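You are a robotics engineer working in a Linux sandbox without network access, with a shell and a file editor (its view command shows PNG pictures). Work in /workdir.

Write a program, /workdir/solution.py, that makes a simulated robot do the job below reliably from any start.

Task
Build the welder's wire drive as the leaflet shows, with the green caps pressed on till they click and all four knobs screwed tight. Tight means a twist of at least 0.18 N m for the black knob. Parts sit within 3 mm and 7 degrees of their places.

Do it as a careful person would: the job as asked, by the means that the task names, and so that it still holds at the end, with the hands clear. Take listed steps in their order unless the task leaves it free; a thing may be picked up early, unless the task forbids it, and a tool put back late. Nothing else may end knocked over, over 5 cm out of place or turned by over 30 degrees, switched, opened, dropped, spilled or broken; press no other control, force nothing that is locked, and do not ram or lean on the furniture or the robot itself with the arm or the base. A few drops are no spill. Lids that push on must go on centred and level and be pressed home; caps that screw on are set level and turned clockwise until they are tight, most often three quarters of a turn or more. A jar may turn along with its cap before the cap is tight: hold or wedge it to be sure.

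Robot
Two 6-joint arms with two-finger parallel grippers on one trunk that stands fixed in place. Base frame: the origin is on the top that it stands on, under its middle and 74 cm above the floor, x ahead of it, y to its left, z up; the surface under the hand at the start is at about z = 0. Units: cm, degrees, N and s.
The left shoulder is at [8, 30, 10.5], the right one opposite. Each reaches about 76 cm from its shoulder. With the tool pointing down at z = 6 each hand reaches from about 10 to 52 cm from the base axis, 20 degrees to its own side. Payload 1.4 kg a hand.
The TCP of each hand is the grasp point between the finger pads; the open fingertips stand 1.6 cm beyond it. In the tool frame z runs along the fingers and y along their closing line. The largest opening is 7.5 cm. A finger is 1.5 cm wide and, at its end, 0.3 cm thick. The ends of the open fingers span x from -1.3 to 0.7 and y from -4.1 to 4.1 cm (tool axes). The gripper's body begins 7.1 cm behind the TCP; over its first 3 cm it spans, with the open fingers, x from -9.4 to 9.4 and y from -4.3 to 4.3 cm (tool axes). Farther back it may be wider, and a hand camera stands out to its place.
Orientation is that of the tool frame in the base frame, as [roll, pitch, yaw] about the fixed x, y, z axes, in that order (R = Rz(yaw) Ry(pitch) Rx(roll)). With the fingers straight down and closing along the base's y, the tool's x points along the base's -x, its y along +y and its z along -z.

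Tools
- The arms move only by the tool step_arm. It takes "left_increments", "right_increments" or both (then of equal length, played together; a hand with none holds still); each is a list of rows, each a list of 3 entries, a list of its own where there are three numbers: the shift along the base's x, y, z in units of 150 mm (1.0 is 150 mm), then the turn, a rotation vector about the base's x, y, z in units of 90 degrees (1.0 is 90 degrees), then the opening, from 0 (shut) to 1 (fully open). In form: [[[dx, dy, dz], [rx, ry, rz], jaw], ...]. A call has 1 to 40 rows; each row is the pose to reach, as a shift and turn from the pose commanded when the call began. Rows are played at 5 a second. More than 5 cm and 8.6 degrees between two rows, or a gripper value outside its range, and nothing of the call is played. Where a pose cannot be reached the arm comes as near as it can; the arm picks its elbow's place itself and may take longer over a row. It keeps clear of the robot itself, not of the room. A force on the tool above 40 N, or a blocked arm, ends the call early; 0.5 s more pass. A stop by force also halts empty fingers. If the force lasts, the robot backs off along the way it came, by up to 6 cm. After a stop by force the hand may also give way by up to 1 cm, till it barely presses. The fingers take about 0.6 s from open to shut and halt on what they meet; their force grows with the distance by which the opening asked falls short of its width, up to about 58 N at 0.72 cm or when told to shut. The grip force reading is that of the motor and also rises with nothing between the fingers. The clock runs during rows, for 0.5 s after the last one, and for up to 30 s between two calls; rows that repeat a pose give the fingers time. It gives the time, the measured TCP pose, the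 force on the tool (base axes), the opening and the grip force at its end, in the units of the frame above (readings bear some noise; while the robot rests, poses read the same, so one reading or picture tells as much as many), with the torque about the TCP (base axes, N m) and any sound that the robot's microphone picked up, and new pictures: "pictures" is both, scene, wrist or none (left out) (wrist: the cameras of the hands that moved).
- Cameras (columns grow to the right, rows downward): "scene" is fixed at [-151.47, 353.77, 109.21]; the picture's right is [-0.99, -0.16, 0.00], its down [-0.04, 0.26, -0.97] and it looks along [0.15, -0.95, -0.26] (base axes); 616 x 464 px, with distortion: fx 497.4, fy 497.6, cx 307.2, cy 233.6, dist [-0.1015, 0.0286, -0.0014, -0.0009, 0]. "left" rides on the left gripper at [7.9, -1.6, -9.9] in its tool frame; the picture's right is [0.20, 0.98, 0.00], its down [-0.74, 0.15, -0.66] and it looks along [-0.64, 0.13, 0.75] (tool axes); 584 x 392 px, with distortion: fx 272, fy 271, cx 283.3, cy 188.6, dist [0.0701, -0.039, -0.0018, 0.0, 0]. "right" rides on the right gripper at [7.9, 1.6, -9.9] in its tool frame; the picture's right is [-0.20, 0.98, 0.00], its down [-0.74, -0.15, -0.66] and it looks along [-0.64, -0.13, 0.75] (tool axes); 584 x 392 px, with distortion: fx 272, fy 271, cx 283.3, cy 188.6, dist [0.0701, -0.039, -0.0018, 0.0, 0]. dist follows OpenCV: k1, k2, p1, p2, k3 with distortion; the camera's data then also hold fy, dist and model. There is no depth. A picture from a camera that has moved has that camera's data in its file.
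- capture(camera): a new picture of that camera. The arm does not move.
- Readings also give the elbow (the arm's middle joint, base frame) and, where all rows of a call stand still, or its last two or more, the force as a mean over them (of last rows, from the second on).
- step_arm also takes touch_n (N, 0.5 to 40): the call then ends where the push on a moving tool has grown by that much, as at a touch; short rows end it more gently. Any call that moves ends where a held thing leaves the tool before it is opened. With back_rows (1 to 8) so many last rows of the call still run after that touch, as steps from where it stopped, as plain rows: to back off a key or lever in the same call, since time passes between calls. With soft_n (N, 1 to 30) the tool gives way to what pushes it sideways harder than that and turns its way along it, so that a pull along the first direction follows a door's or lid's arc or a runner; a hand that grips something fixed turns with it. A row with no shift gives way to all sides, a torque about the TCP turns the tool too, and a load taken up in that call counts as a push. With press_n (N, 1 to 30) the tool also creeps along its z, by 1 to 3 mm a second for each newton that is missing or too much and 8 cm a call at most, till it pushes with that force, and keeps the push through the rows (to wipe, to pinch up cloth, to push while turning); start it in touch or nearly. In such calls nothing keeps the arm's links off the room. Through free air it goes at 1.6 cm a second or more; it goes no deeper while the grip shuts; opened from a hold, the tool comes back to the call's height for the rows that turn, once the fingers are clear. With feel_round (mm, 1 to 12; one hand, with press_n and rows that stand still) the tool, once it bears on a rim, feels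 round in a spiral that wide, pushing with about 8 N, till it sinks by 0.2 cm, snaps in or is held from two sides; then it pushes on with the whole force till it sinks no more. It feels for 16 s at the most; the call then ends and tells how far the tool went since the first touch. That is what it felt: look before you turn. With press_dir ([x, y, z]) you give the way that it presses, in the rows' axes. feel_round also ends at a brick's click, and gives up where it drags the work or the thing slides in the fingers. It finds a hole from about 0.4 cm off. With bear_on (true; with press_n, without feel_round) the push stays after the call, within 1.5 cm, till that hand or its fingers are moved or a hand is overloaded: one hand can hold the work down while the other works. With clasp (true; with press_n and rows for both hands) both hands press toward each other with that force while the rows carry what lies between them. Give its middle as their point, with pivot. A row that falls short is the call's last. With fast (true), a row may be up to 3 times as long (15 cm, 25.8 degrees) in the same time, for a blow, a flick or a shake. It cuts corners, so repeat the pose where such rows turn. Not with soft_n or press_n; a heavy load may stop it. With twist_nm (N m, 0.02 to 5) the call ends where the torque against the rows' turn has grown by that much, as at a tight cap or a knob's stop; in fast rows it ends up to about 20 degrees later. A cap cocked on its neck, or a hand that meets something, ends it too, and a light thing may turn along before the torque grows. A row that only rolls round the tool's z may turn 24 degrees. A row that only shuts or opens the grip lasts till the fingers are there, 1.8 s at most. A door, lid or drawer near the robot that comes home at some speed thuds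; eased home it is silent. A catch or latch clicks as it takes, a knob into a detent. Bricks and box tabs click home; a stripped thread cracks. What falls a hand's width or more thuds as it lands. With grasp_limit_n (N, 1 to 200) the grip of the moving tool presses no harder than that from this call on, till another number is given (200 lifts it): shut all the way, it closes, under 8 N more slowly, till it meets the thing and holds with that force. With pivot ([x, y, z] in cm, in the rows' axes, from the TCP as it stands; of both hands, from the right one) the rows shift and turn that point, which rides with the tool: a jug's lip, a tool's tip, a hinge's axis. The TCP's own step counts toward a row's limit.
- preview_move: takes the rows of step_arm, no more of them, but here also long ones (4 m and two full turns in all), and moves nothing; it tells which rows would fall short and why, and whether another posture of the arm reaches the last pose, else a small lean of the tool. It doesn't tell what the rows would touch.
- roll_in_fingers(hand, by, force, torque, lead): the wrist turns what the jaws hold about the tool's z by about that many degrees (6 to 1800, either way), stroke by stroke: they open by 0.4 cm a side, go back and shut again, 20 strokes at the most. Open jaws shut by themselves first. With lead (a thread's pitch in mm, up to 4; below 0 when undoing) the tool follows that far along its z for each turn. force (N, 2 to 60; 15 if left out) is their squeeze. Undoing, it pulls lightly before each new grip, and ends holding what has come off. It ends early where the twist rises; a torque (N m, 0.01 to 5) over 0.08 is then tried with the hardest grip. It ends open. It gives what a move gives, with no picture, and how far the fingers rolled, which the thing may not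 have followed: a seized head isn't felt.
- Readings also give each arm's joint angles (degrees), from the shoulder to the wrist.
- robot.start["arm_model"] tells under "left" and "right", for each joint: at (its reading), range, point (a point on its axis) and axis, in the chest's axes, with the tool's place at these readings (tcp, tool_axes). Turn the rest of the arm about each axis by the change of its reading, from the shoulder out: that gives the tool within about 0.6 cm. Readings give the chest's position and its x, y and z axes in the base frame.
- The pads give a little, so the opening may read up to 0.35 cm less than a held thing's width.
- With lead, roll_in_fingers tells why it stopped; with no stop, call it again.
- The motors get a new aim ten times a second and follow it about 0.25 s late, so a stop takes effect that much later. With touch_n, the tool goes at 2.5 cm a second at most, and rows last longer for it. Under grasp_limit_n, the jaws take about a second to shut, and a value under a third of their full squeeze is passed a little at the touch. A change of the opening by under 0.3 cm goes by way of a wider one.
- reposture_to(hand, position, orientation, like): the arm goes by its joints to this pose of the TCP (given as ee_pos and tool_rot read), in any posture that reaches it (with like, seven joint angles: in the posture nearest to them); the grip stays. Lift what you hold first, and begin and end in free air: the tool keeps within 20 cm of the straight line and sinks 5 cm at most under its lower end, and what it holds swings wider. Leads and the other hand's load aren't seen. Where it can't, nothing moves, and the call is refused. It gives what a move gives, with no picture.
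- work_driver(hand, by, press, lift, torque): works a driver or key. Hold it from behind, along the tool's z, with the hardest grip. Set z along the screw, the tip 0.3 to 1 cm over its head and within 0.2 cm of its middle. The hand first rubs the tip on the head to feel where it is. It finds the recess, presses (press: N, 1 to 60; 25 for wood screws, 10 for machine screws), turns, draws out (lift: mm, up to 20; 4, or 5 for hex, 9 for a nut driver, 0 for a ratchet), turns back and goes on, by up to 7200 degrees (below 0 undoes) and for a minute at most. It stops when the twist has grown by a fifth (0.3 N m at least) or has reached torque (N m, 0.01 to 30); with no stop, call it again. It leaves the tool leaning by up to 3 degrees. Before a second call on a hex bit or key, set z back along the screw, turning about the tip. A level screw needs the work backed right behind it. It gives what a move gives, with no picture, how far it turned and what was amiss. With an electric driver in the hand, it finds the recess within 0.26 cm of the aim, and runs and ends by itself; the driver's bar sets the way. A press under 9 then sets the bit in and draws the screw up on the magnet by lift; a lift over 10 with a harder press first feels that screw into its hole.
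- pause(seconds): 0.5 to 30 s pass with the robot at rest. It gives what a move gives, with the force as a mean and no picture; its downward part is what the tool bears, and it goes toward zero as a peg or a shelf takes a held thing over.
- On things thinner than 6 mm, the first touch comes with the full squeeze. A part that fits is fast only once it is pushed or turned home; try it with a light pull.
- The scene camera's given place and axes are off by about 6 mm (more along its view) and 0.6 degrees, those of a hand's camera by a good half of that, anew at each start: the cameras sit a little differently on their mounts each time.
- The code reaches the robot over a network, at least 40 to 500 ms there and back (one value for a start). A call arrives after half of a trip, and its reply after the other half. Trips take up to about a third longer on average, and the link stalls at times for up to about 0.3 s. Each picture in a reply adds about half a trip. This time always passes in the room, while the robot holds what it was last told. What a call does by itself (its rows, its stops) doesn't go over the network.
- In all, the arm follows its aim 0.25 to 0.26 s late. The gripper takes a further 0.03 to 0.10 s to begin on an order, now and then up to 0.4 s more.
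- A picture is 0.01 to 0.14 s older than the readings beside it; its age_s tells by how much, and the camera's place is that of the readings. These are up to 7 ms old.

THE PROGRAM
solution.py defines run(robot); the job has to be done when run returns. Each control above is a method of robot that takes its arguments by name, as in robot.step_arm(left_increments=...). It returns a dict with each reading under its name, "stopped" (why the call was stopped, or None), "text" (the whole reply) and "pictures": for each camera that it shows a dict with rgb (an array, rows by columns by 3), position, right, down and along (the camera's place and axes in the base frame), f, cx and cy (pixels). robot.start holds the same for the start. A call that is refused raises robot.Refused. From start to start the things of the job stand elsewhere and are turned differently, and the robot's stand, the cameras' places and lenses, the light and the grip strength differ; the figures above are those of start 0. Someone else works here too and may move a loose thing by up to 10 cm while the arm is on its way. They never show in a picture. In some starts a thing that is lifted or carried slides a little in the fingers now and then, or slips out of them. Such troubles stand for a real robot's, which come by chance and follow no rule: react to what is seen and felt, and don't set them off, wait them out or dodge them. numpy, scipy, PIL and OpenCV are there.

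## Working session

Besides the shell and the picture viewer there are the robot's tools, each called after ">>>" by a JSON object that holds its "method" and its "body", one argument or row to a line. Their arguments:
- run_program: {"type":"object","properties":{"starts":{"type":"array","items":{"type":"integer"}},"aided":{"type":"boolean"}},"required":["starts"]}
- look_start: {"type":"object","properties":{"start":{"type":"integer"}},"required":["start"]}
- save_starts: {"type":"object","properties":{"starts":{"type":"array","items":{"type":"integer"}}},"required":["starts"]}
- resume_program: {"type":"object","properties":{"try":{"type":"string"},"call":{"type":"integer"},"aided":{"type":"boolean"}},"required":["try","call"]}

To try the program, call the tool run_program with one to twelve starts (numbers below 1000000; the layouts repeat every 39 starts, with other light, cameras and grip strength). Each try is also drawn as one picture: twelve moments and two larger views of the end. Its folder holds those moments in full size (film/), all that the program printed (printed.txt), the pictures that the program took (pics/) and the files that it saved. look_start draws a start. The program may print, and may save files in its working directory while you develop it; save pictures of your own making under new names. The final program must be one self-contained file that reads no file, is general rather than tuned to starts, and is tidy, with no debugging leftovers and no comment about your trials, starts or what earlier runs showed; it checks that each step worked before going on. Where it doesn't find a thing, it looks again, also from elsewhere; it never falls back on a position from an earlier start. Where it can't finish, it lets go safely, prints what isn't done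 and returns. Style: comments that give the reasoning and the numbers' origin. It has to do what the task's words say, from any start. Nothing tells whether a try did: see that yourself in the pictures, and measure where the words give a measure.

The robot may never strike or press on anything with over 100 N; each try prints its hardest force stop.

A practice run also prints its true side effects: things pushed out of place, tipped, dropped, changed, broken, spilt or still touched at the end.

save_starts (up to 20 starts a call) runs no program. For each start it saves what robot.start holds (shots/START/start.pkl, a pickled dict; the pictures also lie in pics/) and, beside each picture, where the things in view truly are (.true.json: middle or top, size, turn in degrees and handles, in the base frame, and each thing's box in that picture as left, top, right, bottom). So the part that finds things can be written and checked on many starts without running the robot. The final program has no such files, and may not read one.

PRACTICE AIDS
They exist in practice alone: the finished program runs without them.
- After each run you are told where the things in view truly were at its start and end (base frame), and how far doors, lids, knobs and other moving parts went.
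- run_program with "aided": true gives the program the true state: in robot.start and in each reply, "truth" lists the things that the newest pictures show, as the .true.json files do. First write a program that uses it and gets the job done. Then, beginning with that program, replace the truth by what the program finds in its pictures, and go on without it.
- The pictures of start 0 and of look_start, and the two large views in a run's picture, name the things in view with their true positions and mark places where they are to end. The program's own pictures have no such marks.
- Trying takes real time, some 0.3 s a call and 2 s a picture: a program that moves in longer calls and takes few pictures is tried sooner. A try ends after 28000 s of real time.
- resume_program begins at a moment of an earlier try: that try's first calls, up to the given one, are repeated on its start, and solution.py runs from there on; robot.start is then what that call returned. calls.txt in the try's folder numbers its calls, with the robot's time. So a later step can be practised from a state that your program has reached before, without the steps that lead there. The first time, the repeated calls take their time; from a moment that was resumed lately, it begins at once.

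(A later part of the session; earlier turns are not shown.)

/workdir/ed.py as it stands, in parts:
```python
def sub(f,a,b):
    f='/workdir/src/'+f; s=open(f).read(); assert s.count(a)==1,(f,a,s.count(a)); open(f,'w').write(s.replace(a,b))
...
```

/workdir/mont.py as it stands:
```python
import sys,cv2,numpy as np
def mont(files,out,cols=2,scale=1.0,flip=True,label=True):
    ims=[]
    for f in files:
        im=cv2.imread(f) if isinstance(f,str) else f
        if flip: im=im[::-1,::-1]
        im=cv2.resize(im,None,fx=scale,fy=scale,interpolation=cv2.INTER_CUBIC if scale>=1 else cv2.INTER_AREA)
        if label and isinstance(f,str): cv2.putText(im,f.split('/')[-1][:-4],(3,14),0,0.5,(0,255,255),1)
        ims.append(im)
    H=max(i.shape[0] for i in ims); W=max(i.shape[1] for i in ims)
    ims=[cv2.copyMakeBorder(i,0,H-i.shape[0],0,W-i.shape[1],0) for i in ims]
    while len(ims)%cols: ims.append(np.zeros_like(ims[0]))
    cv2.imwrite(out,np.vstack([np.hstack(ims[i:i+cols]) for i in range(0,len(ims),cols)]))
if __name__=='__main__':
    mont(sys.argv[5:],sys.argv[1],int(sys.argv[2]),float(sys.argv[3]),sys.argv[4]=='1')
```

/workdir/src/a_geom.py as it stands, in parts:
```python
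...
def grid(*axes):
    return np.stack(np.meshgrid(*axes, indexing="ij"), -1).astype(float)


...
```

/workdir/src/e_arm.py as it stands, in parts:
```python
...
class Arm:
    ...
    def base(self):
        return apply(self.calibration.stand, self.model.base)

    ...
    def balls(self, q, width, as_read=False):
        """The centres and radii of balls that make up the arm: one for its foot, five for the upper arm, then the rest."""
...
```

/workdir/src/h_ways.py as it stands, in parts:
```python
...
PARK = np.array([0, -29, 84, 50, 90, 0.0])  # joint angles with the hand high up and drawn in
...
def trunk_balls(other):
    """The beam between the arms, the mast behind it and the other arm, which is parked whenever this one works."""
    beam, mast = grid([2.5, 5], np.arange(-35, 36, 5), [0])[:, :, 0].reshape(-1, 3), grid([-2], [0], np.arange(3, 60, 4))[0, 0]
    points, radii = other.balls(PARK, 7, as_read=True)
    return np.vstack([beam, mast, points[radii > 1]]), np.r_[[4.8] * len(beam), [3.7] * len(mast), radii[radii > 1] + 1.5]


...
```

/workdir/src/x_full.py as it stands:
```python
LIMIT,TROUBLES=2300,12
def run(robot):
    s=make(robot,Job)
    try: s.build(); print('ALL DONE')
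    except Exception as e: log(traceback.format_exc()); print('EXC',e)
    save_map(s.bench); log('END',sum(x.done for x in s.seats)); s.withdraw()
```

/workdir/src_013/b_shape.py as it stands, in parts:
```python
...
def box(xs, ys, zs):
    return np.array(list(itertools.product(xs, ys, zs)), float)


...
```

```bash
cd /workdir && cat src/l_fitter.py; cat t21.py; cat mk.sh; cat see.py calls.py
```

```text
# ----------------------------------------------------------------------------
# Handling the parts.
# ----------------------------------------------------------------------------
LIFT = 1.2  # a part waits this far above its post or frame
GRIP = 40  # N; at this the pads slip on a knob at about 0.4 N m, which spares its thread
KNOB_OPENING = 3.7


class Fitter(Scout):
    def route(self, part, seat):
        return Route(self.bench, self.arms, part, seat.pose(self.bench.body), seat.entry + LIFT)

    @contextlib.contextmanager
    def attempt(self, tool):
        """If the work inside goes wrong, later plans shy away from this tool pose."""
        try:
            yield
        except Trouble:
            self.bench.mishaps.append(tool)
            raise

    def approach(self, part, seat, route):
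        """Bring a hand over a part and look, until the part lies as the plan took it to. Gives the route and the grasp."""
        bench = self.bench
        for _ in range(4):
            if route.cost == np.inf:
                raise Trouble(f"there is no way to take the {part.kind}")
            arm, before, planned = route.arm, part.T, part.T @ route.hold
            with self.attempt(planned):
                self.travel(arm, arm.calibration.inverse(backed(planned, HOVER)), route.opening)
                view = arm.look()
                if part.on_body:
                    match = bench.measure(arm, view, part)
                    part.T = match.T if match.support > 0.3 else before
                else:
                    bench.notice(arm, view, anew=part)
                if part.T is before or part.kind != seat.kind:
                    raise Trouble(f"the {seat.kind} is not where it was")
            grasp = min(part.T @ likenesses(part.kind) @ route.hold, key=lambda tool: gap(tool, planned)[1])
            log('approach', part.kind, part.middle, part.rest, arm.name, f'cost {route.cost:.1f} lean {angle(grasp[:3, 2], -Z):.0f} score {part.score:.1f}', np.array(gap(grasp, planned)), route.stop is not None, true_error(self, part))
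            if np.less(gap(grasp, planned), (0.9, 10)).all():
                return route, grasp
            route = self.route(part, seat)
        raise Trouble(f"the {part.kind} looks different each time")

    def pick(self, part, route, grasp):
        arm = route.arm
        reached = arm.reach(backed(grasp, 1.8), 0.25) and arm.slide(grasp) and gap(arm.tool, grasp)[0] < 0.7 and arm.reach(grasp, 0.12, 2)
        log('  at grasp', apply(inv(grasp), arm.tool[:3, 3]))
        if reached:
            arm.grip(0, grasp_limit_n=GRIP)
        if not reached or not -0.7 < arm.width - route.width < 0.3:
            arm.grip(route.opening)
            arm.slide(backed(grasp, HOVER))
            raise Trouble(f"the fingers missed the {part.kind}")
        arm.held, arm.hold = part, inv(part.T) @ grasp
        self.bench.loose.remove(part)
        arm.slide(shifted(grasp, max(PLATE_HEIGHT + POST_TOP + 0.6 - part.T[2, 3], 1.5) * Z) if part.on_body
                  else shifted(backed(grasp, HOVER - 1.5), 1.5 * Z))
        self.measure_hold(arm, arm.look(), 0.25)

    def measure_hold(self, arm, view, doubt):
        """Fit the part in the fingers. The pads leave it free to shift along them and to turn about the closing line."""
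        part, T = arm.held, inv(arm.hold)
        view, matches = view.seen_from(arm.mount), []
        for slid in doubt, 0.5:
            spin = np.r_[0, 0, 0, 30 * slid * T[:3, 2] * (part.kind in ROUND)]
            spread = np.c_[spread_of((slid, 0.04, slid), (1.5, 30 * slid, 1.5)), spin]
            matches.append(view.fit(part.shape, T, spread, [arm.fingers(view)]))
        match = matches[matches[1].support > matches[0].support + 0.07]
        log('  hold', f'w {arm.width:.2f} sup {matches[0].support:.2f} {matches[1].support:.2f}', apply(match.T, part.shape.middle) - apply(T, part.shape.middle), rotvec(match.T @ inv(T)))
        SPY.note('hold', dict(n=SPY.n, kind=part.kind, T0=T, T=match.T, mount=arm.mount, w=arm.width, h=arm.name, sup=match.support))
        if match.support < 0.2 or arm.width < 0.5:
            raise Trouble(f"the {part.kind} is not in the fingers as it should be")
        arm.hold, part.T = inv(match.T), arm.tool @ match.T

    def let_go(self, arm, away, extra=0.8):
        part, tool = arm.held, arm.tool
        part.T, arm.held = tool @ inv(arm.hold), None
        self.bench.loose.append(part)
        arm.slide(tool)  # or the hand would spring to its command as it opens
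        arm.grip(arm.width + extra)
        for _ in range(3):
            if arm.slide(shifted(tool, away), 0.8) and gap(arm.tool, shifted(tool, away))[0] < 0.8:
                break
        arm.follow([arm.raised(arm.aim, 2)])

    def set_down(self, arm, drop):
        """Set the held part down on the table, with the tool at about this pose."""
        with self.attempt(drop):
            self.travel(arm, arm.calibration.inverse(shifted(drop, 3 * Z)))
        with contextlib.suppress(Trouble):
            self.measure_hold(arm, arm.look(), 0.15)
        corners = apply(drop @ inv(arm.hold), arm.held.shape.corners)
        drop = shifted(drop, (self.bench.floor.height(corners.mean(0)) - corners[:, 2].min()) * Z)
        arm.reach(shifted(drop, Z), 0.3)
        arm.slide(shifted(drop, -0.3 * Z), 0.4, touching=True)
        log('  set down', (arm.tool @ inv(arm.hold))[:3, 3], arm.tool[:3, 3] - drop[:3, 3], arm.reading('wrist_force'))
        self.let_go(arm, -3 * drop[:3, 2], 1.5)

    def put_away(self, arm):
        """Get a part that cannot be put in as it is held back onto the table."""
        part = arm.held
        poses, numbers = places(self.bench, [arm], part)
        options = [stance(self.bench, arm, part, T, arm.hold, arm.width, 3) for T in poses]
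        for n in np.argsort([option[0] + HOP * bool(number) for option, number in zip(options, numbers)])[:4]:
            if arm.held and options[n][0] < np.inf:
                with contextlib.suppress(Trouble):
                    self.set_down(arm, options[n][1])

    def sight(self, arm, seat):
        """Take a picture over the body. Gives the view and the seat's pose as this arm has to aim for it."""
        bench, view = self.bench, arm.look()
        load = []
        if arm.held:
            self.measure_hold(arm, view, 0.15)
            load = [(arm.held.shape, arm.held.T, 0.1)]
        blockers = [arm.fingers(view)] + [(part.shape, part.T, 0.1) for part in bench.built + bench.loose if part.on_body] + load
        match = view.fit(BODY, bench.body, spread_of(0.2, 0.5, bench.body[:3, 3] - view.eye), blockers)
        log('  body', f'sup {match.support:.2f}', seat.pose(match.T)[:3, 3] - seat.pose(bench.body)[:3, 3], rotvec(match.T @ inv(bench.body)))
        if match.support < 0.25:
            raise Trouble("the body does not show as it should")
        self.learn(arm, view, match)
        if arm.held:
            arm.held.T = view.camera @ inv(arm.hold @ arm.mount)
            log('  part', apply(inv(seat.pose(bench.body)), arm.held.T[:3, 3]), f'tilt {angle(arm.held.T[:3, 2], Z):.1f}', true_error(self, arm.held))
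        if seat.on:
            carrier = seat.on.part
            spread = spread_of((0.02, 0.02, 0.01), (0.1, 0.1, 1.5), carrier.middle - carrier.T[:3, 3])
            others = [thing for thing in bench.blockers(arm, view, carrier)]
            found = view.fit(carrier.shape, carrier.T, spread, others + load)
            log('  carrier', f'sup {found.support:.2f} len {found.length:.0f}', apply(inv(seat.on.pose(bench.body)) @ found.T, 5.5 * X) - 5.5 * X)
            carrier.T = found.T
        SPY.note('sight', dict(n=SPY.n, camera=view.camera, mount=arm.mount, w=arm.width, h=arm.name, body=bench.body, seat=(seat.kind, seat.pose(bench.body)), held=arm.held and arm.held.T, built=[(p.kind, p.T) for p in bench.built]))
        return view, arm.tool @ arm.mount @ inv(view.camera) @ seat.pose(bench.body)

    def lower(self, arm, tool, seat):
        """Lower the held part until the tool has this pose. Where it bears on a rim before that, feel for the way in."""
        def height():
            return arm.tool[2, 3] - tool[2, 3]

        arm.reach(shifted(tool, (seat.entry + 0.4) * Z), 0.07)
        log('  above', arm.tool[:3, 3] - tool[:3, 3])
        # Once on its pin, a pressure roller is drawn back, or it might come to sit on the steel roller's rim.
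        wanted, feels, aside = height(), 0, 0.35 * self.bench.body[:3, 0] * (seat.kind == "roller")
        while wanted > 0:
            if aside.any() and height() < seat.entry - 0.4:
                arm.shift(aside)
                aside = 0 * aside
            step = 1.2 if wanted > 1.0 else wanted + 0.4
            arm.shift(-step * Z)
            wanted -= step
            log('  down', f'{wanted:.2f}', arm.tool[:3, 3] - tool[:3, 3], arm.reading('wrist_force'))
            if height() > max(wanted + 0.55, 0.28):
                feels += 1
                if feels > 3 or not arm.feel(20 if seat.kind == "cap" else 8):
                    return False
                log('  felt', arm.tool[:3, 3] - tool[:3, 3], arm.reading('wrist_force'), rotvec(arm.tool @ inv(tool)))
                wanted = max(height(), 0.01)
                arm.slide(pose(tool[:3, :3], arm.tool[:3, 3]), touching=True)
        return True

    def press_home(self, arm, clicks):
        """Push until a click is heard. The arm gives way by a cm for each 6 N, so this ends at 30 N."""
        start = arm.calibration.forward(arm.aim)
        for _ in range(5):
            if self.link.clicks > clicks or not arm.shift(-Z):
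                break
        arm.slide(start, touching=True)
        return self.link.clicks > clicks

    def fit_in(self, arm, seat):
        """Take the held part to its seat, put it in, and look whether it sits right."""
        bench, part, clicks = self.bench, arm.held, self.link.clicks
        lift = seat.entry + LIFT
        cost, tool, _ = stance(bench, arm, part, shifted(seat.pose(bench.body), 0.3 * Z), arm.hold, arm.width, lift - 0.4, fussy=True)
        if cost == np.inf:
            raise Trouble(f"the {part.kind} cannot be put in as it is held")
        log('fit_in', f'cost {cost:.1f} lean {angle(tool[:3, 2], -Z):.0f}', arm.calibration.inverse(tool).round())
        with self.attempt(tool):
            self.travel(arm, arm.calibration.inverse(shifted(tool, (lift - 0.3) * Z)))
            for _ in range(3):
                tool = nearest(part.kind, self.sight(arm, seat)[1], arm.tool @ inv(arm.hold)) @ arm.hold
                if self.lower(arm, tool, seat) and (seat.kind != "cap" or self.press_home(arm, clicks)):
                    self.sight(arm, seat)
                    if seat.kind == "cap" or gap(part.T, seat.pose(bench.body))[0] < 0.45:
                        break
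                arm.shift(2 * Z, 1)
                arm.reach(shifted(tool, lift * Z), 0.3)
            else:
                raise Trouble(f"the {part.kind} does not go in")
            self.let_go(arm, min(lift, 2.5) * Z)
            self.check(arm, part, seat)
        bench.loose.remove(part)
        bench.built.append(part)
        seat.part, seat.done = part, seat.kind != "knob"

    def check(self, arm, part, seat):
        """Look whether a part sits in its seat. Across the line of sight a picture tells that to a millimetre."""
        view, _ = self.sight(arm, seat)
        goal = part.T = nearest(part.kind, seat.pose(self.bench.body), part.T)
        match = self.bench.measure(arm, view, part, shift=0.15, turn=5)
        off = norm(np.cross(apply(match.T, part.shape.middle) - part.middle, unit(part.middle - view.eye)))
        turn = gap(match.T, nearest(part.kind, goal, match.T))[1]
        log('  RESULT', part.kind, f'sup {match.support:.2f} off {off:.2f} turn {turn:.1f}', true_error(self, part))
        if match.support < 0.2 or off > 0.25 or turn > 7:
            part.T = match.T
            raise Trouble(f"the {part.kind} does not sit right")

    def tighten(self, seat):
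        """Screw a knob down, stroke by stroke, until it stands a twist of about 0.3 N m."""
        def lag():
            """How far the hand's roll trails its command: 0.7 degrees for friction, and 1 more for each 0.13 N m."""
            return rotvec(arm.model.forward(arm.joints) @ inv(arm.model.forward(arm.aim)))[2]

        def stands_twist():
            for n in range(1, 7):
                arm.slide(turned(tools[0], rot(Z, -3.5 * n), tools[0][:3, 3]), touching=True)
                log('    twist', f'{lag():.1f}', arm.reading('torque')[2], arm.reading('finger_force'))
                if lag() > 3.0 or lag() < 1.2:
                    break
            return lag() > 3.0

        arm, tools = stroke(self.bench, self.arms, seat.part, KNOB_OPENING)
        log('tighten', arm.name, 8 * len(tools), f'lean {angle(tools[0][:3, 2], -Z):.0f}')
        self.travel(arm, arm.raised(arm.calibration.inverse(tools[0]), 2.8), KNOB_OPENING)
        self.sight(arm, seat)
        # A command 0.5 cm too low pushes with 3 N, so that the thread bites.
        back, forth = arm.calibration.inverse(tools), arm.calibration.inverse(shifted(tools, -0.5 * Z))
        arm.follow([back[0]])
        arm.reach(tools[0])
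        turns, stiff, tight = 0, False, False
        while turns < 10 and not tight:  # the thread has about six turns
            arm.grip(0, grasp_limit_n=GRIP if turns < 7.5 else 1.5 * GRIP)
            if abs(arm.width - 2.6) > 0.4:
                break
            tight = stiff and stands_twist()
            if not tight:
                begin = np.argmin(abs(back[:, 5] - arm.aim[5]))
                stiff = not arm.play(forth[begin:], touching=True, twist_nm=0.3) or lag() > 1.4
            end = np.argmin(abs(back[:, 5] - arm.joints[5]))
            turns += end / 45
            log('   stroke', f'{turns:.2f} lag {lag():.1f}', arm.tool[:3, 3] - tools[end][:3, 3], arm.reading('wrist_force'), arm.reading('torque')[2])
            arm.slide(arm.tool)
            arm.grip(KNOB_OPENING)
            if not tight:
                arm.play(back[end::-1])
        arm.follow([arm.raised(arm.aim, 4)], KNOB_OPENING)
        if not tight:
            raise Trouble("the knob does not get tight")
        seat.T[2, 3] = THREAD_END
        self.check(arm, seat.part, seat)
        seat.done = True
from dev import *
from multiprocessing import Pool
cv2.setNumThreads(1)
def survey(run):
    calls,notes=rec(run); s=Scout(Fake(calls[0][2])); b=s.bench
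    for _,tag,d in notes:
        if tag!='notice': continue
        if d['built']: break
        s.link.reply=[c[2] for c in calls[:d['n']+1] if c[0]!='capture'][-1]; b.body=d['body']
        for a,st in zip(b.arms,d['stands']): a.calibration.stand=st; a.aim=a.joints
        a=[a for a in b.arms if a.name==d['h']][0]; a.mount=d['mount']; p=pic_of(calls[d['n']]); v=View(p,d['camera']); b.notice(a,v)
    return s
def one(run):
    s=survey(run); b=s.bench; out=[run+str(s.missing())]; arms=[a for a in b.arms if norm(a.base-b.body[:3,3])<62]
    for a in b.arms: a.aim=PARK
    for seat in leaflet():
        G=seat.pose(b.body); t0=time.process_time()
        P=[p for p in b.loose if p.kind==seat.kind]
        if P:
            p=min(P,key=lambda p:norm(p.middle-G[:3,3])); line=f'{seat.kind:9s} {p.middle} r{p.rest}'; worst=0
            for hop in range(4):
                r=Route(b,arms,p,G,seat.entry+LIFT); worst=max(worst,r.cost)
                if r.cost==np.inf: line+=f' NONE {r.costs[0].min():.1f} {r.costs[1].min():.1f}'; break
                line+=f' | {r.arm.name[0]} c{r.cost:.1f} lean{angle((p.T@r.hold)[:3,2],-Z):.0f} pitch{angle(r.hold[:3,2],-Z):.0f} w{r.width}'
                if r.stop is None: break
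                p.T=r.stop; line+=f' ->{p.middle.round()[:2]}r{p.rest}'
            b.loose.remove(p)
            if worst>11: out.append(line+f' {time.process_time()-t0:.1f}s')
        seat.part=Part(seat.kind,G); b.built.append(seat.part)
        if seat.kind=='knob':
            try: a,T=stroke(b,arms,seat.part,KNOB_OPENING); out[0]+=f' {a.name[0]}{len(T)*8}/{angle(T[0][:3,2],-Z):.0f}'
            except Trouble: out[0]+=' NOSTROKE'
    return '\n'.join(out)
if __name__=='__main__': print('\n'.join(Pool(2).map(one,runs(*sys.argv[1:]),1)))
#!/bin/sh
cd /workdir; (printf "import os\nos.environ['OMP_NUM_THREADS']=os.environ['OPENBLAS_NUM_THREADS']='1'\n"; cat src/[a-w]_*.py src/x_dev.py "$@") > solution.py
"""see.py run n1 n2 ... : pictures (nearest at/after call n) with overlays; z suffix zooms on the fingertips"""
from dev import *
run=sys.argv[1]; calls,notes=rec(run); ims=[]; zoom=False
for a in sys.argv[2:]:
    if a=='z': zoom=True; continue
    ns=range(int(a.split('-')[0]),int(a.split('-')[-1])+1) if '-' in a else [next(i for i in range(int(a),len(calls)) if calls[i][0]=='capture')]
    for n in ns:
        if n>=len(calls) or calls[n][0]!='capture': continue
        p=pic_of(calls[n]); N={t:d for _,t,d in notes if isinstance(d,dict) and d.get('n')==n}; items=[]; cam=np.eye(4)
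        if 'sight' in N:
            d=N['sight']; cam=d['camera']; B=[(SHAPES[k],T,-.03) for k,T in d['built']]+[(gripper(round(d['w'],1),MIR[d['h']]),cam@inv(d['mount']),0)]
            if d['held'] is not None: items.append((SHAPES[d['seat'][0]],d['held'],B[-1:],(255,0,255))); B.append((SHAPES[d['seat'][0]],d['held'],0))
            else: items.append((SHAPES[d['seat'][0]],d['seat'][1],B,(0,255,255)))
            items.append((BODY,d['body'],B,(0,255,0)))
        elif 'notice' in N:
            d=N['notice']; cam=d['camera']; items=[(SHAPES[x[0]],x[1],[],(255,0,255)) for x in d['loose']]+[(SHAPES[x[0]],x[1],[],(0,255,255)) for x in d['built']]
        elif 'hold' in N:
            d=N['hold']; cam=d['mount']; items=[(SHAPES[d['kind']],d['T'],[(gripper(round(d['w'],1),MIR[d['h']]),np.eye(4),0)],(255,0,255))]
        if os.environ.get('RAW'): items=[]
        im=draw(View(p,cam),p['rgb'],items,2 if zoom else 1,(170,50,400,270) if zoom else None,.8); cv2.putText(im,str(n),(3,16),0,.6,(0,255,255),2); ims.append(im)
if os.path.exists('pics/m.png'): os.remove('pics/m.png')
mont(ims,'pics/m.png',min(4 if zoom else 3,len(ims)),1,False)
from dev import *
calls,notes=rec(sys.argv[1])
for a in sys.argv[2:]:
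  for n in range(int(a.split('-')[0]),int(a.split('-')[-1])+1):
    name,kw,o=calls[n]
    if name=='capture': print(n,'capture'); continue
    h='left' if 'left_increments' in kw or kw.get('hand')=='left' else 'right'; R=kw.get(h+'_increments')
    print(n,name[:4],h[0],f"t{o['time']:.1f}",(f"{len(R)} rows {np.array(R[-1][0])*15} {(np.array(R[-1][1])*90).round(1)} j{R[-1][2]*7.5:.2f}" if R else ''),{k:v for k,v in kw.items() if 'incre' not in k} or '','->',np.array(o[h+'_ee_pos']),np.array(o[h+'_tool_rot']),'w',o[h+'_width'],o[h+'_finger_force'],'F',o[h+'_wrist_force'],o[h+'_torque'],(o['stopped'] or '')[:90])
  print()
```

```bash
cd /workdir && python3 - <<'E'
from ed import *
sub('src/h_ways.py','''    """The beam between the arms, the mast behind it and the other arm, which is parked whenever this one works."""
    beam, mast = grid([2.5, 5], np.arange(-35, 36, 5), [0])[:, :, 0].reshape(-1, 3), grid([-2], [0], np.arange(3, 60, 4))[0, 0]
    points, radii = other.balls(PARK, 7, as_read=True)
    return np.vstack([beam, mast, points[radii > 1]]), np.r_[[4.8] * len(beam), [3.7] * len(mast), radii[radii > 1] + 1.5]
''','''    """The feet of the arms and of the mast between them, that mast, and the other arm, which is parked whenever this one works."""
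    feet = np.vstack([box((2.5, 5), side * other.model.base[1] + np.array([-5.2, 0, 5.2]), [0]) for side in (1, -1)] + [0 * Z])
    mast = box([-1.5], [0], np.arange(3, 60, 4))
    points, radii = other.balls(PARK, 7, as_read=True)
    return np.vstack([feet, mast, points[radii > 1]]), np.r_[[4.8] * len(feet), [3.7] * len(mast), radii[radii > 1] + 1.5]
''')
E
cat ed.py; cat dev.py | head -60; time python3 t21.py 011_start0
```

```text
def sub(f,a,b):
    f='/workdir/src/'+f; s=open(f).read(); assert s.count(a)==1,(f,a,s.count(a)); open(f,'w').write(s.replace(a,b))
def cut(f,a,b,new):
    f='/workdir/src/'+f; s=open(f).read(); assert s.count(a)==1,(f,a,s.count(a)); i=s.index(a); j=s.index(b,i+1) if b else len(s); open(f,'w').write(s[:i]+new+s[j:])
import os
os.environ['OMP_NUM_THREADS']=os.environ['OPENBLAS_NUM_THREADS']='1'
import glob,pickle,time,sys
for _f in sorted(glob.glob('/workdir/src/[a-w]_*.py')): exec(compile(open(_f).read(),_f,'exec'))
from mont import mont
np.set_printoptions(precision=2,suppress=True,linewidth=170)
def campose(p): return pose(Rotation.from_matrix(np.array([p['right'],p['down'],p['along']]).T).as_matrix(),p['position'])
def load(n): return pickle.load(open(f'/workdir/runs/{n}/log.pkl','rb'))
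def draw(view,rgb,items,scale=2,box=None,gamma=1.0):
    im=(255*(rgb[:,:,::-1]/255.)**gamma).astype('uint8')
    x0,y0,x1,y1=[int(v) for v in box] if box is not None else (0,0,584,392)
    im=np.pad(im,((300,300),(300,300),(0,0)))[y0+300:y1+300,x0+300:x1+300]
    im=cv2.resize(im,None,fx=scale,fy=scale,interpolation=cv2.INTER_CUBIC)
    for shape,T,bl,col in items:
        for p in view.outline(shape,T,bl)[1]:
            cv2.circle(im,tuple(np.round(((p-[x0,y0]+.5)*scale-.5)*4).astype(int).tolist()),3 if scale>1.5 else 1,col,-1,cv2.LINE_AA,2)
    return np.ascontiguousarray(im[::-1,::-1])
def tune(make,P,free,obs,iters=6,prior=0.15,verbose=True):
    """obs: groups sharing one pose error: dict(views=[(view,T0,arg,blockers)], about, spread, state)"""
    from scipy.spatial import cKDTree
    P0=dict(P); n=len(free)
    for it in range(iters):
        cache={}
        def shapes(arg):
            if arg not in cache:
                S=make(P,arg); D=[]
                key=lambda S:np.hstack([S.points,0.3*S.sides.sum(0)])
                for k in free:
                    S2=make({**P,k:P[k]+0.002},arg); d,i=cKDTree(key(S2)).query(key(S)); dd=S2.points[i]-S.points
                    t=unit(S.strokes); dd-=t*np.sum(dd*t,1,keepdims=True); dd[np.linalg.norm(dd,axis=1)>0.01]=0; D.append(dd/0.002)
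                cache[arg]=S,np.array(D).reshape(n,-1,3) if n else np.zeros((0,len(S.points),3)),cKDTree(S.points)
            return cache[arg]
        H=np.eye(n)/prior**2; g=np.array([(P0[k]-P[k]) for k in free])/prior**2; back=[]; sup=[]
        blur=max(0.7,o_blur*0.7**it)
        for o in obs:
            m=o['spread'].shape[1]; A=np.zeros((n+m,n+m)); b=np.zeros(n+m); A[n:,n:]=np.eye(m); b[n:]=-o['state']; ch=o['spread']@o['state']
            for v,T0,arg,bl in o['views']:
                S,D,tree=shapes(arg); T=moved(T0,ch,o['about']); pts,px,nr,ln=v.outline(S,T,bl)
                if len(pts)<5: continue
                idx=tree.query(apply(inv(T),pts))[1]
                push=np.stack([np.sum((v.project(pts+.01*a)-px)*nr,1)*100 for a in (X,Y,Z)],1)
                J=np.hstack([np.einsum('kni,ni->nk',D[:,idx],push@T[:3,:3]),np.hstack([push,np.radians(np.cross(pts-o['about']-ch[:3],push))])@o['spread']])
                off,st=v.crossings(px,nr,3*blur+1); sh=st*np.exp(-.5*np.minimum((off/blur)**2,60)); sup.append(sh.max(1)@ln/ln.sum())
                sh*=(ln/5/(0.15+sh.sum(1)))[:,None]/blur**2
                A+=(J.T*sh.sum(1))@J; b+=(sh*off).sum(1)@J
            K=np.linalg.inv(A[n:,n:]); H+=A[:n,:n]-A[:n,n:]@K@A[n:,:n]; g+=b[:n]-A[:n,n:]@K@b[n:]; back.append((K,A[n:,:n],b[n:]))
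        d=np.linalg.solve(H,g)
        for k,x in zip(free,d): P[k]+=x
        for o,(K,B,b) in zip(obs,back): o['state']=o['state']+K@(b-B@d)
    if verbose: print('support',np.mean(sup).round(3),' '.join(f'{k}={P[k]:.3f}({s:.2f})' for k,s in zip(free,np.sqrt(np.diag(np.linalg.inv(H))))))
    return P
o_blur=1.5
MIR={'left':-1,'right':1}
def mount_of(shots,h):
    R=[]
    for s in [s for s in shots if s['h']==h][:6]:
        v=View(s['pic'],inv(s['T'])@campose(s['pic'])); G=gripper(round(s['w'],2),MIR[h]); M=v.fit(G,np.eye(4),spread_of(.3,.2,G.middle-v.eye)); R.append((M.support,inv(M.T)@v.camera))
    return max(R,key=lambda r:r[0])[1],R
def fing(s,v,mount,g=.08): return (gripper(round(s['w'],1),MIR[s['h']]),v.camera@inv(mount),g)
NAME={'white drive gear':'gear','brass pinion':'pinion','grooved steel roller':'steel','black pressure roller':'roller','green axle cap':'cap','black knob':'knob','blue pressure arm':'arm','red tensioner':'tensioner','yellow wire guide':'yellow','orange middle guide':'orange'}
011_start0[] l248/0 l248/0 l248/0 l248/0
gear      [8.68 9.44 0.53] r0 NONE 0.6 inf 1.5sTraceback (most recent call last):
  File "<stdin>", line 2, in <module>
  File "/workdir/ed.py", line 2, in sub
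    f='/workdir/src/'+f; s=open(f).read(); assert s.count(a)==1,(f,a,s.count(a)); open(f,'w').write(s.replace(a,b))
                           ~~~~^^^
FileNotFoundError: [Errno 2] No such file or directory: '/workdir/src/src/h_ways.py'

real	0m22.519s
user	0m22.269s
sys	0m0.243s
```

```bash
cd /workdir && python3 - <<'E'
from ed import *
sub('h_ways.py','''    """The beam between the arms, the mast behind it and the other arm, which is parked whenever this one works."""
    beam, mast = grid([2.5, 5], np.arange(-35, 36, 5), [0])[:, :, 0].reshape(-1, 3), grid([-2], [0], np.arange(3, 60, 4))[0, 0]
    points, radii = other.balls(PARK, 7, as_read=True)
    return np.vstack([beam, mast, points[radii > 1]]), np.r_[[4.8] * len(beam), [3.7] * len(mast), radii[radii > 1] + 1.5]
''','''    """The feet of the arms and of the mast between them, that mast, and the other arm, which is parked whenever this one works."""
    feet = np.vstack([box((2.5, 5), side * other.model.base[1] + np.array([-5.2, 0, 5.2]), [0]) for side in (1, -1)] + [0 * Z])
    mast = box([-1.5], [0], np.arange(3, 60, 4))
    points, radii = other.balls(PARK, 7, as_read=True)
    return np.vstack([feet, mast, points[radii > 1]]), np.r_[[4.8] * len(feet), [3.7] * len(mast), radii[radii > 1] + 1.5]
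''')
E
sed -n 60,120p dev.py; time python3 t21.py 011_start0; ./mk.sh src/x_full.py; du -sh runs; df -h /workdir | tail -1
```

```text
NAME={'white drive gear':'gear','brass pinion':'pinion','grooved steel roller':'steel','black pressure roller':'roller','green axle cap':'cap','black knob':'knob','blue pressure arm':'arm','red tensioner':'tensioner','yellow wire guide':'yellow','orange middle guide':'orange'}
def rec(run):
    f=open(f'/workdir/runs/{run}/rec.pkl','rb'); calls=[]; notes=[]
    while True:
        try: r=pickle.load(f)
        except Exception: break
        (notes if r[0]=='note' else calls).append(r)
    return calls,notes
def pic_of(call):
    p=dict(next(iter(call[2]['pictures'].values())))
    if p['rgb'].ndim<3: p['rgb']=cv2.imdecode(p['rgb'],1)
    return p
class Fake:
    def __init__(s,start): s.start=start
def true_body(calls):
    return pose(None,(31.75,[t['centre'][1] for c in calls for t in c[2].get('truth') or [] if t['name']=='wire drive body'][0],6.25))
def runs(*pats): return [os.path.basename(p) for pat in pats for p in sorted(glob.glob(f'/workdir/runs/{pat}'),key=lambda p:(p.split('start')[0],int(p.split('start')[1])))]
def crop(v,pic,point,cm,items=(),size=200,text=None):
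    c=v.project(point); R=max(int(cm*v.scale(point)),8); c=np.clip(np.round(c),R-290,np.array([584,392])+290-R)
    im=cv2.resize(draw(v,pic['rgb'],items,size/2/R,(*(c-R),*(c+R)),.75),(size,size))
    if text:
        for i,t in enumerate(text.split('\n')): cv2.putText(im,t,(2,12+13*i),0,.42,(0,0,0),3); cv2.putText(im,t,(2,12+13*i),0,.42,(0,255,255),1)
    return im
011_start0[] l248/0 l248/0 l248/0 l248/0
1.3G	runs
/dev/vda        252G  3.0G   79G   4% /
real	0m24.689s
user	0m24.441s
sys	0m0.247s
```

>>> {"method": "run_program", "body": {
  "starts": [0,3,19,4],
  "aided": true
}}

```text
start 0: the program ran to its end; ended at 1592 s after 907 calls; force stops 0; side effects: none; picture: runs/016_start0/film.png
truly, at the start (base frame, cm): blue pressure arm middle [8.9, 44.4, 1.7], turned -110.0 degrees; yellow wire guide middle [40.8, 56.1, 1.4], turned 104.0 degrees; blue pressure arm middle [44.6, -23.5, 1.7], turned 12.0 degrees; brass pinion middle [29.0, 51.7, 1.9], turned -30.0 degrees; black knob middle [49.2, 55.6, 0.9], turned -47.0 degrees; drive parts board middle [34.5, 40.0, 0.5], turned -90.0 degrees; red tape gun middle [50.9, -35.0, 2.9], turned 0.0 degrees; wire drive body middle [33.5, 15.0, 4.9], turned -90.0 degrees; drive parts board middle [33.8, -9.3, 0.5], turned -91.0 degrees; leaflet middle [62.9, 9.6, 13.3], turned -91.0 degrees; contact tip box middle [53.5, 70.0, 1.4], turned -90.0 degrees; fixture plate middle [33.5, 15.0, -27.0], turned -90.0 degrees
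truly, at the end (base frame, cm): black knob middle [6.8, 54.8, 0.9], turned -116.0 degrees; wire drive body middle [33.2, 15.6, 4.9], turned -93.0 degrees; drive parts board middle [34.5, 40.0, 0.5], turned -90.0 degrees; red tape gun middle [50.9, -35.0, 2.9], turned 0.0 degrees
truly, parts that move: brown carton back bottom flap turns from 90 (shut) to 0 (open) degrees: 0 at the start, 0 to 0 on the way, 0 at the end; brown carton left bottom flap turns from 90 (shut) to 0 (open) degrees: 0 at the start, 0 to 0 on the way, 0 at the end
EXC dev limit

start 3: the program ran to its end; ended at 2096 s after 1084 calls; force stops 0; side effects: none; picture: runs/016_start3/film.png
truly, at the start (base frame, cm): white drive gear middle [19.5, 15.5, 1.2], turned -58.0 degrees; grooved steel roller middle [28.3, 26.2, 0.6], turned -109.0 degrees; blue pressure arm middle [48.9, -8.7, 1.7], turned -94.0 degrees; red tensioner middle [41.4, 12.0, 1.9], turned 159.0 degrees; blue pressure arm middle [43.6, -51.3, 2.3], turned -60.0 degrees; black pressure roller middle [52.1, -54.7, 0.6], turned 34.0 degrees; brass pinion middle [17.6, 7.2, 1.2], turned 58.0 degrees; orange middle guide middle [46.8, -22.0, 1.4], turned -37.0 degrees; black knob middle [47.5, 13.0, 1.8], turned -42.0 degrees; green axle cap middle [30.9, -41.2, 1.6], turned 117.0 degrees; black knob middle [48.4, -17.0, 0.9], turned -117.0 degrees; drive parts board middle [34.1, -39.3, 0.5], turned -85.0 degrees; wire drive body middle [33.5, -15.0, 4.9], turned -90.0 degrees; contact tip box middle [53.5, 40.0, 1.4], turned -90.0 degrees; drive parts board middle [34.5, 10.0, 0.5], turned -90.0 degrees; gas nozzle box middle [61.5, 40.0, 1.8], turned -90.0 degrees
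truly, at the end (base frame, cm): brass pinion middle [26.8, -15.0, 7.4], turned 10.0 degrees; black knob middle [50.3, 2.1, 1.4], turned -100.0 degrees; wire drive body middle [33.5, -15.0, 4.9], turned -90.0 degrees; leaflet middle [59.8, -25.4, 13.3], turned -83.0 degrees; drive parts board middle [34.1, -39.3, 0.5], turned -85.0 degrees; drive parts board middle [34.5, 10.0, 0.5], turned -90.0 degrees; contact tip box middle [53.5, 40.0, 1.4], turned -90.0 degrees
truly, parts that move: brown carton back bottom flap turns from 90 (shut) to 0 (open) degrees: 0 at the start, 0 to 0 on the way, 0 at the end; brown carton left bottom flap turns from 90 (shut) to 0 (open) degrees: 0 at the start, 0 to 0 on the way, 0 at the end; brown carton front bottom flap turns from 90 (shut) to 0 (open) degrees: 0 at the start, 0 to 0 on the way, 0 at the end
EXC no knob can be found

start 19: the program ran to its end; ended at 2450 s after 1224 calls; force stops 1, the hardest at 40 N; side effects: none; picture: runs/016_start19/film.png
truly, at the start (base frame, cm): white drive gear middle [35.9, 34.0, 0.6], turned 98.0 degrees; blue pressure arm middle [15.0, 29.8, 1.7], turned 96.0 degrees; red tensioner middle [42.7, 36.9, 1.0], turned -159.0 degrees; yellow wire guide middle [44.6, 11.2, 2.3], turned 116.0 degrees; white drive gear middle [28.3, -42.4, 1.2], turned -92.0 degrees; grooved steel roller middle [32.5, -21.3, 1.5], turned -73.0 degrees; red tensioner middle [47.0, -21.5, 1.9], turned -23.0 degrees; black pressure roller middle [52.4, -38.5, 0.6], turned -168.0 degrees; brass pinion middle [49.1, 25.4, 1.9], turned 148.0 degrees; green axle cap middle [46.1, -8.7, 0.7], turned 129.0 degrees; black knob middle [35.3, -28.5, 1.8], turned 178.0 degrees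; black knob middle [48.6, -44.6, 0.9], turned 42.0 degrees; drive parts board middle [34.5, -30.0, 0.5], turned -90.0 degrees; drive parts board middle [34.5, 20.0, 0.5], turned -90.0 degrees; contact tip box middle [53.5, 50.0, 1.4], turned -90.0 degrees; wire drive body middle [33.5, -5.0, 4.9], turned -90.0 degrees
truly, at the end (base frame, cm): white drive gear middle [29.3, -1.4, 6.8], turned 60.0 degrees; grooved steel roller middle [29.3, -1.3, 8.0], turned -78.0 degrees; blue pressure arm middle [34.4, 1.1, 7.9], turned -122.0 degrees; black pressure roller middle [32.9, -1.3, 8.0], turned -122.0 degrees; red tensioner middle [36.8, -1.4, 7.2], turned -91.0 degrees; yellow wire guide middle [31.2, 2.6, 7.6], turned -90.0 degrees; brass pinion middle [26.8, -5.0, 7.4], turned 24.0 degrees; black knob middle [35.7, 3.2, 9.5], turned 19.0 degrees; green axle cap middle [32.9, -1.4, 9.4], turned 2.0 degrees; drive parts board middle [34.5, -30.0, 0.5], turned -90.0 degrees; drive parts board middle [34.5, 20.0, 0.5], turned -90.0 degrees
truly, parts that move: brown carton back wall turns from 90 (shut) to 0 (open) degrees: 178 at the start, 178 to 178 on the way, 178 at the end; brown carton back bottom flap turns from 90 (shut) to 0 (open) degrees: 0 at the start, 0 to 0 on the way, 0 at the end; brown carton front bottom flap turns from 90 (shut) to 0 (open) degrees: 0 at the start, 0 to 0 on the way, 0 at the end; brown carton left bottom flap turns from 90 (shut) to 0 (open) degrees: 0 at the start, 0 to 0 on the way, 0 at the end
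EXC dev limit

start 4: the program ran to its end; ended at 1632 s after 977 calls; force stops 0; side effects: none; picture: runs/016_start4/film.png
truly, at the start (base frame, cm): white drive gear middle [28.9, -8.7, 1.5], turned 82.0 degrees; white drive gear middle [29.6, -74.9, 0.6], turned 146.0 degrees; grooved steel roller middle [31.1, -64.0, 1.5], turned -145.0 degrees; blue pressure arm middle [23.4, -51.1, 2.6], turned 163.0 degrees; black pressure roller middle [45.2, -71.8, 1.1], turned 177.0 degrees; yellow wire guide middle [38.6, -73.6, 1.4], turned -129.0 degrees; brass pinion middle [47.5, 2.0, 1.8], turned 95.0 degrees; orange middle guide middle [46.1, -61.9, 2.3], turned -174.0 degrees; black knob middle [49.2, -29.6, 0.9], turned -178.0 degrees; green axle cap middle [45.4, -67.0, 1.6], turned 173.0 degrees; black knob middle [23.0, -76.3, 0.9], turned -17.0 degrees; drive parts board middle [34.6, -60.0, 0.5], turned -87.0 degrees; contact tip box middle [53.5, 20.0, 1.4], turned -90.0 degrees; orange spatter blanket middle [24.5, 38.9, 2.3], its own corners [[22.6, 40.0, 0.1], [19.7, 25.6, 2.7], [24.0, 37.9, 6.7], [31.9, 54.5, 0.6]], 24% lying open; gas nozzle box middle [61.5, 20.0, 1.8], turned -90.0 degrees; wire drive body middle [33.5, -35.0, 4.9], turned -90.0 degrees
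truly, at the end (base frame, cm): wire drive body middle [32.0, -35.8, 4.9], turned -101.0 degrees; orange spatter blanket middle [24.5, 38.9, 2.3], its own corners [[22.6, 40.0, 0.1], [19.7, 25.6, 2.7], [24.0, 37.9, 6.7], [31.9, 54.5, 0.6]], 24% lying open; leaflet middle [62.9, -34.2, 13.3], turned -91.0 degrees
truly, parts that move: brown carton left bottom flap turns from 90 (shut) to 0 (open) degrees: 0 at the start, 0 to 0 on the way, 0 at the end; brown carton left wall turns from 90 (shut) to 0 (open) degrees: 2 at the start, 2 to 2 on the way, 2 at the end; brown carton back bottom flap turns from 90 (shut) to 0 (open) degrees: 0 at the start, 0 to 0 on the way, 0 at the end; brown carton back wall turns from 90 (shut) to 0 (open) degrees: 178 at the start, 178 to 178 on the way, 178 at the end; brown carton back top flap turns from 90 (shut) to 0 (open) degrees: 0 at the start, 0 to 0 on the way, 0 at the end; brown carton left top flap turns from 90 (shut) to 0 (open) degrees: 0 at the start, 0 to 0 on the way, 0 at the end
EXC dev limit
```

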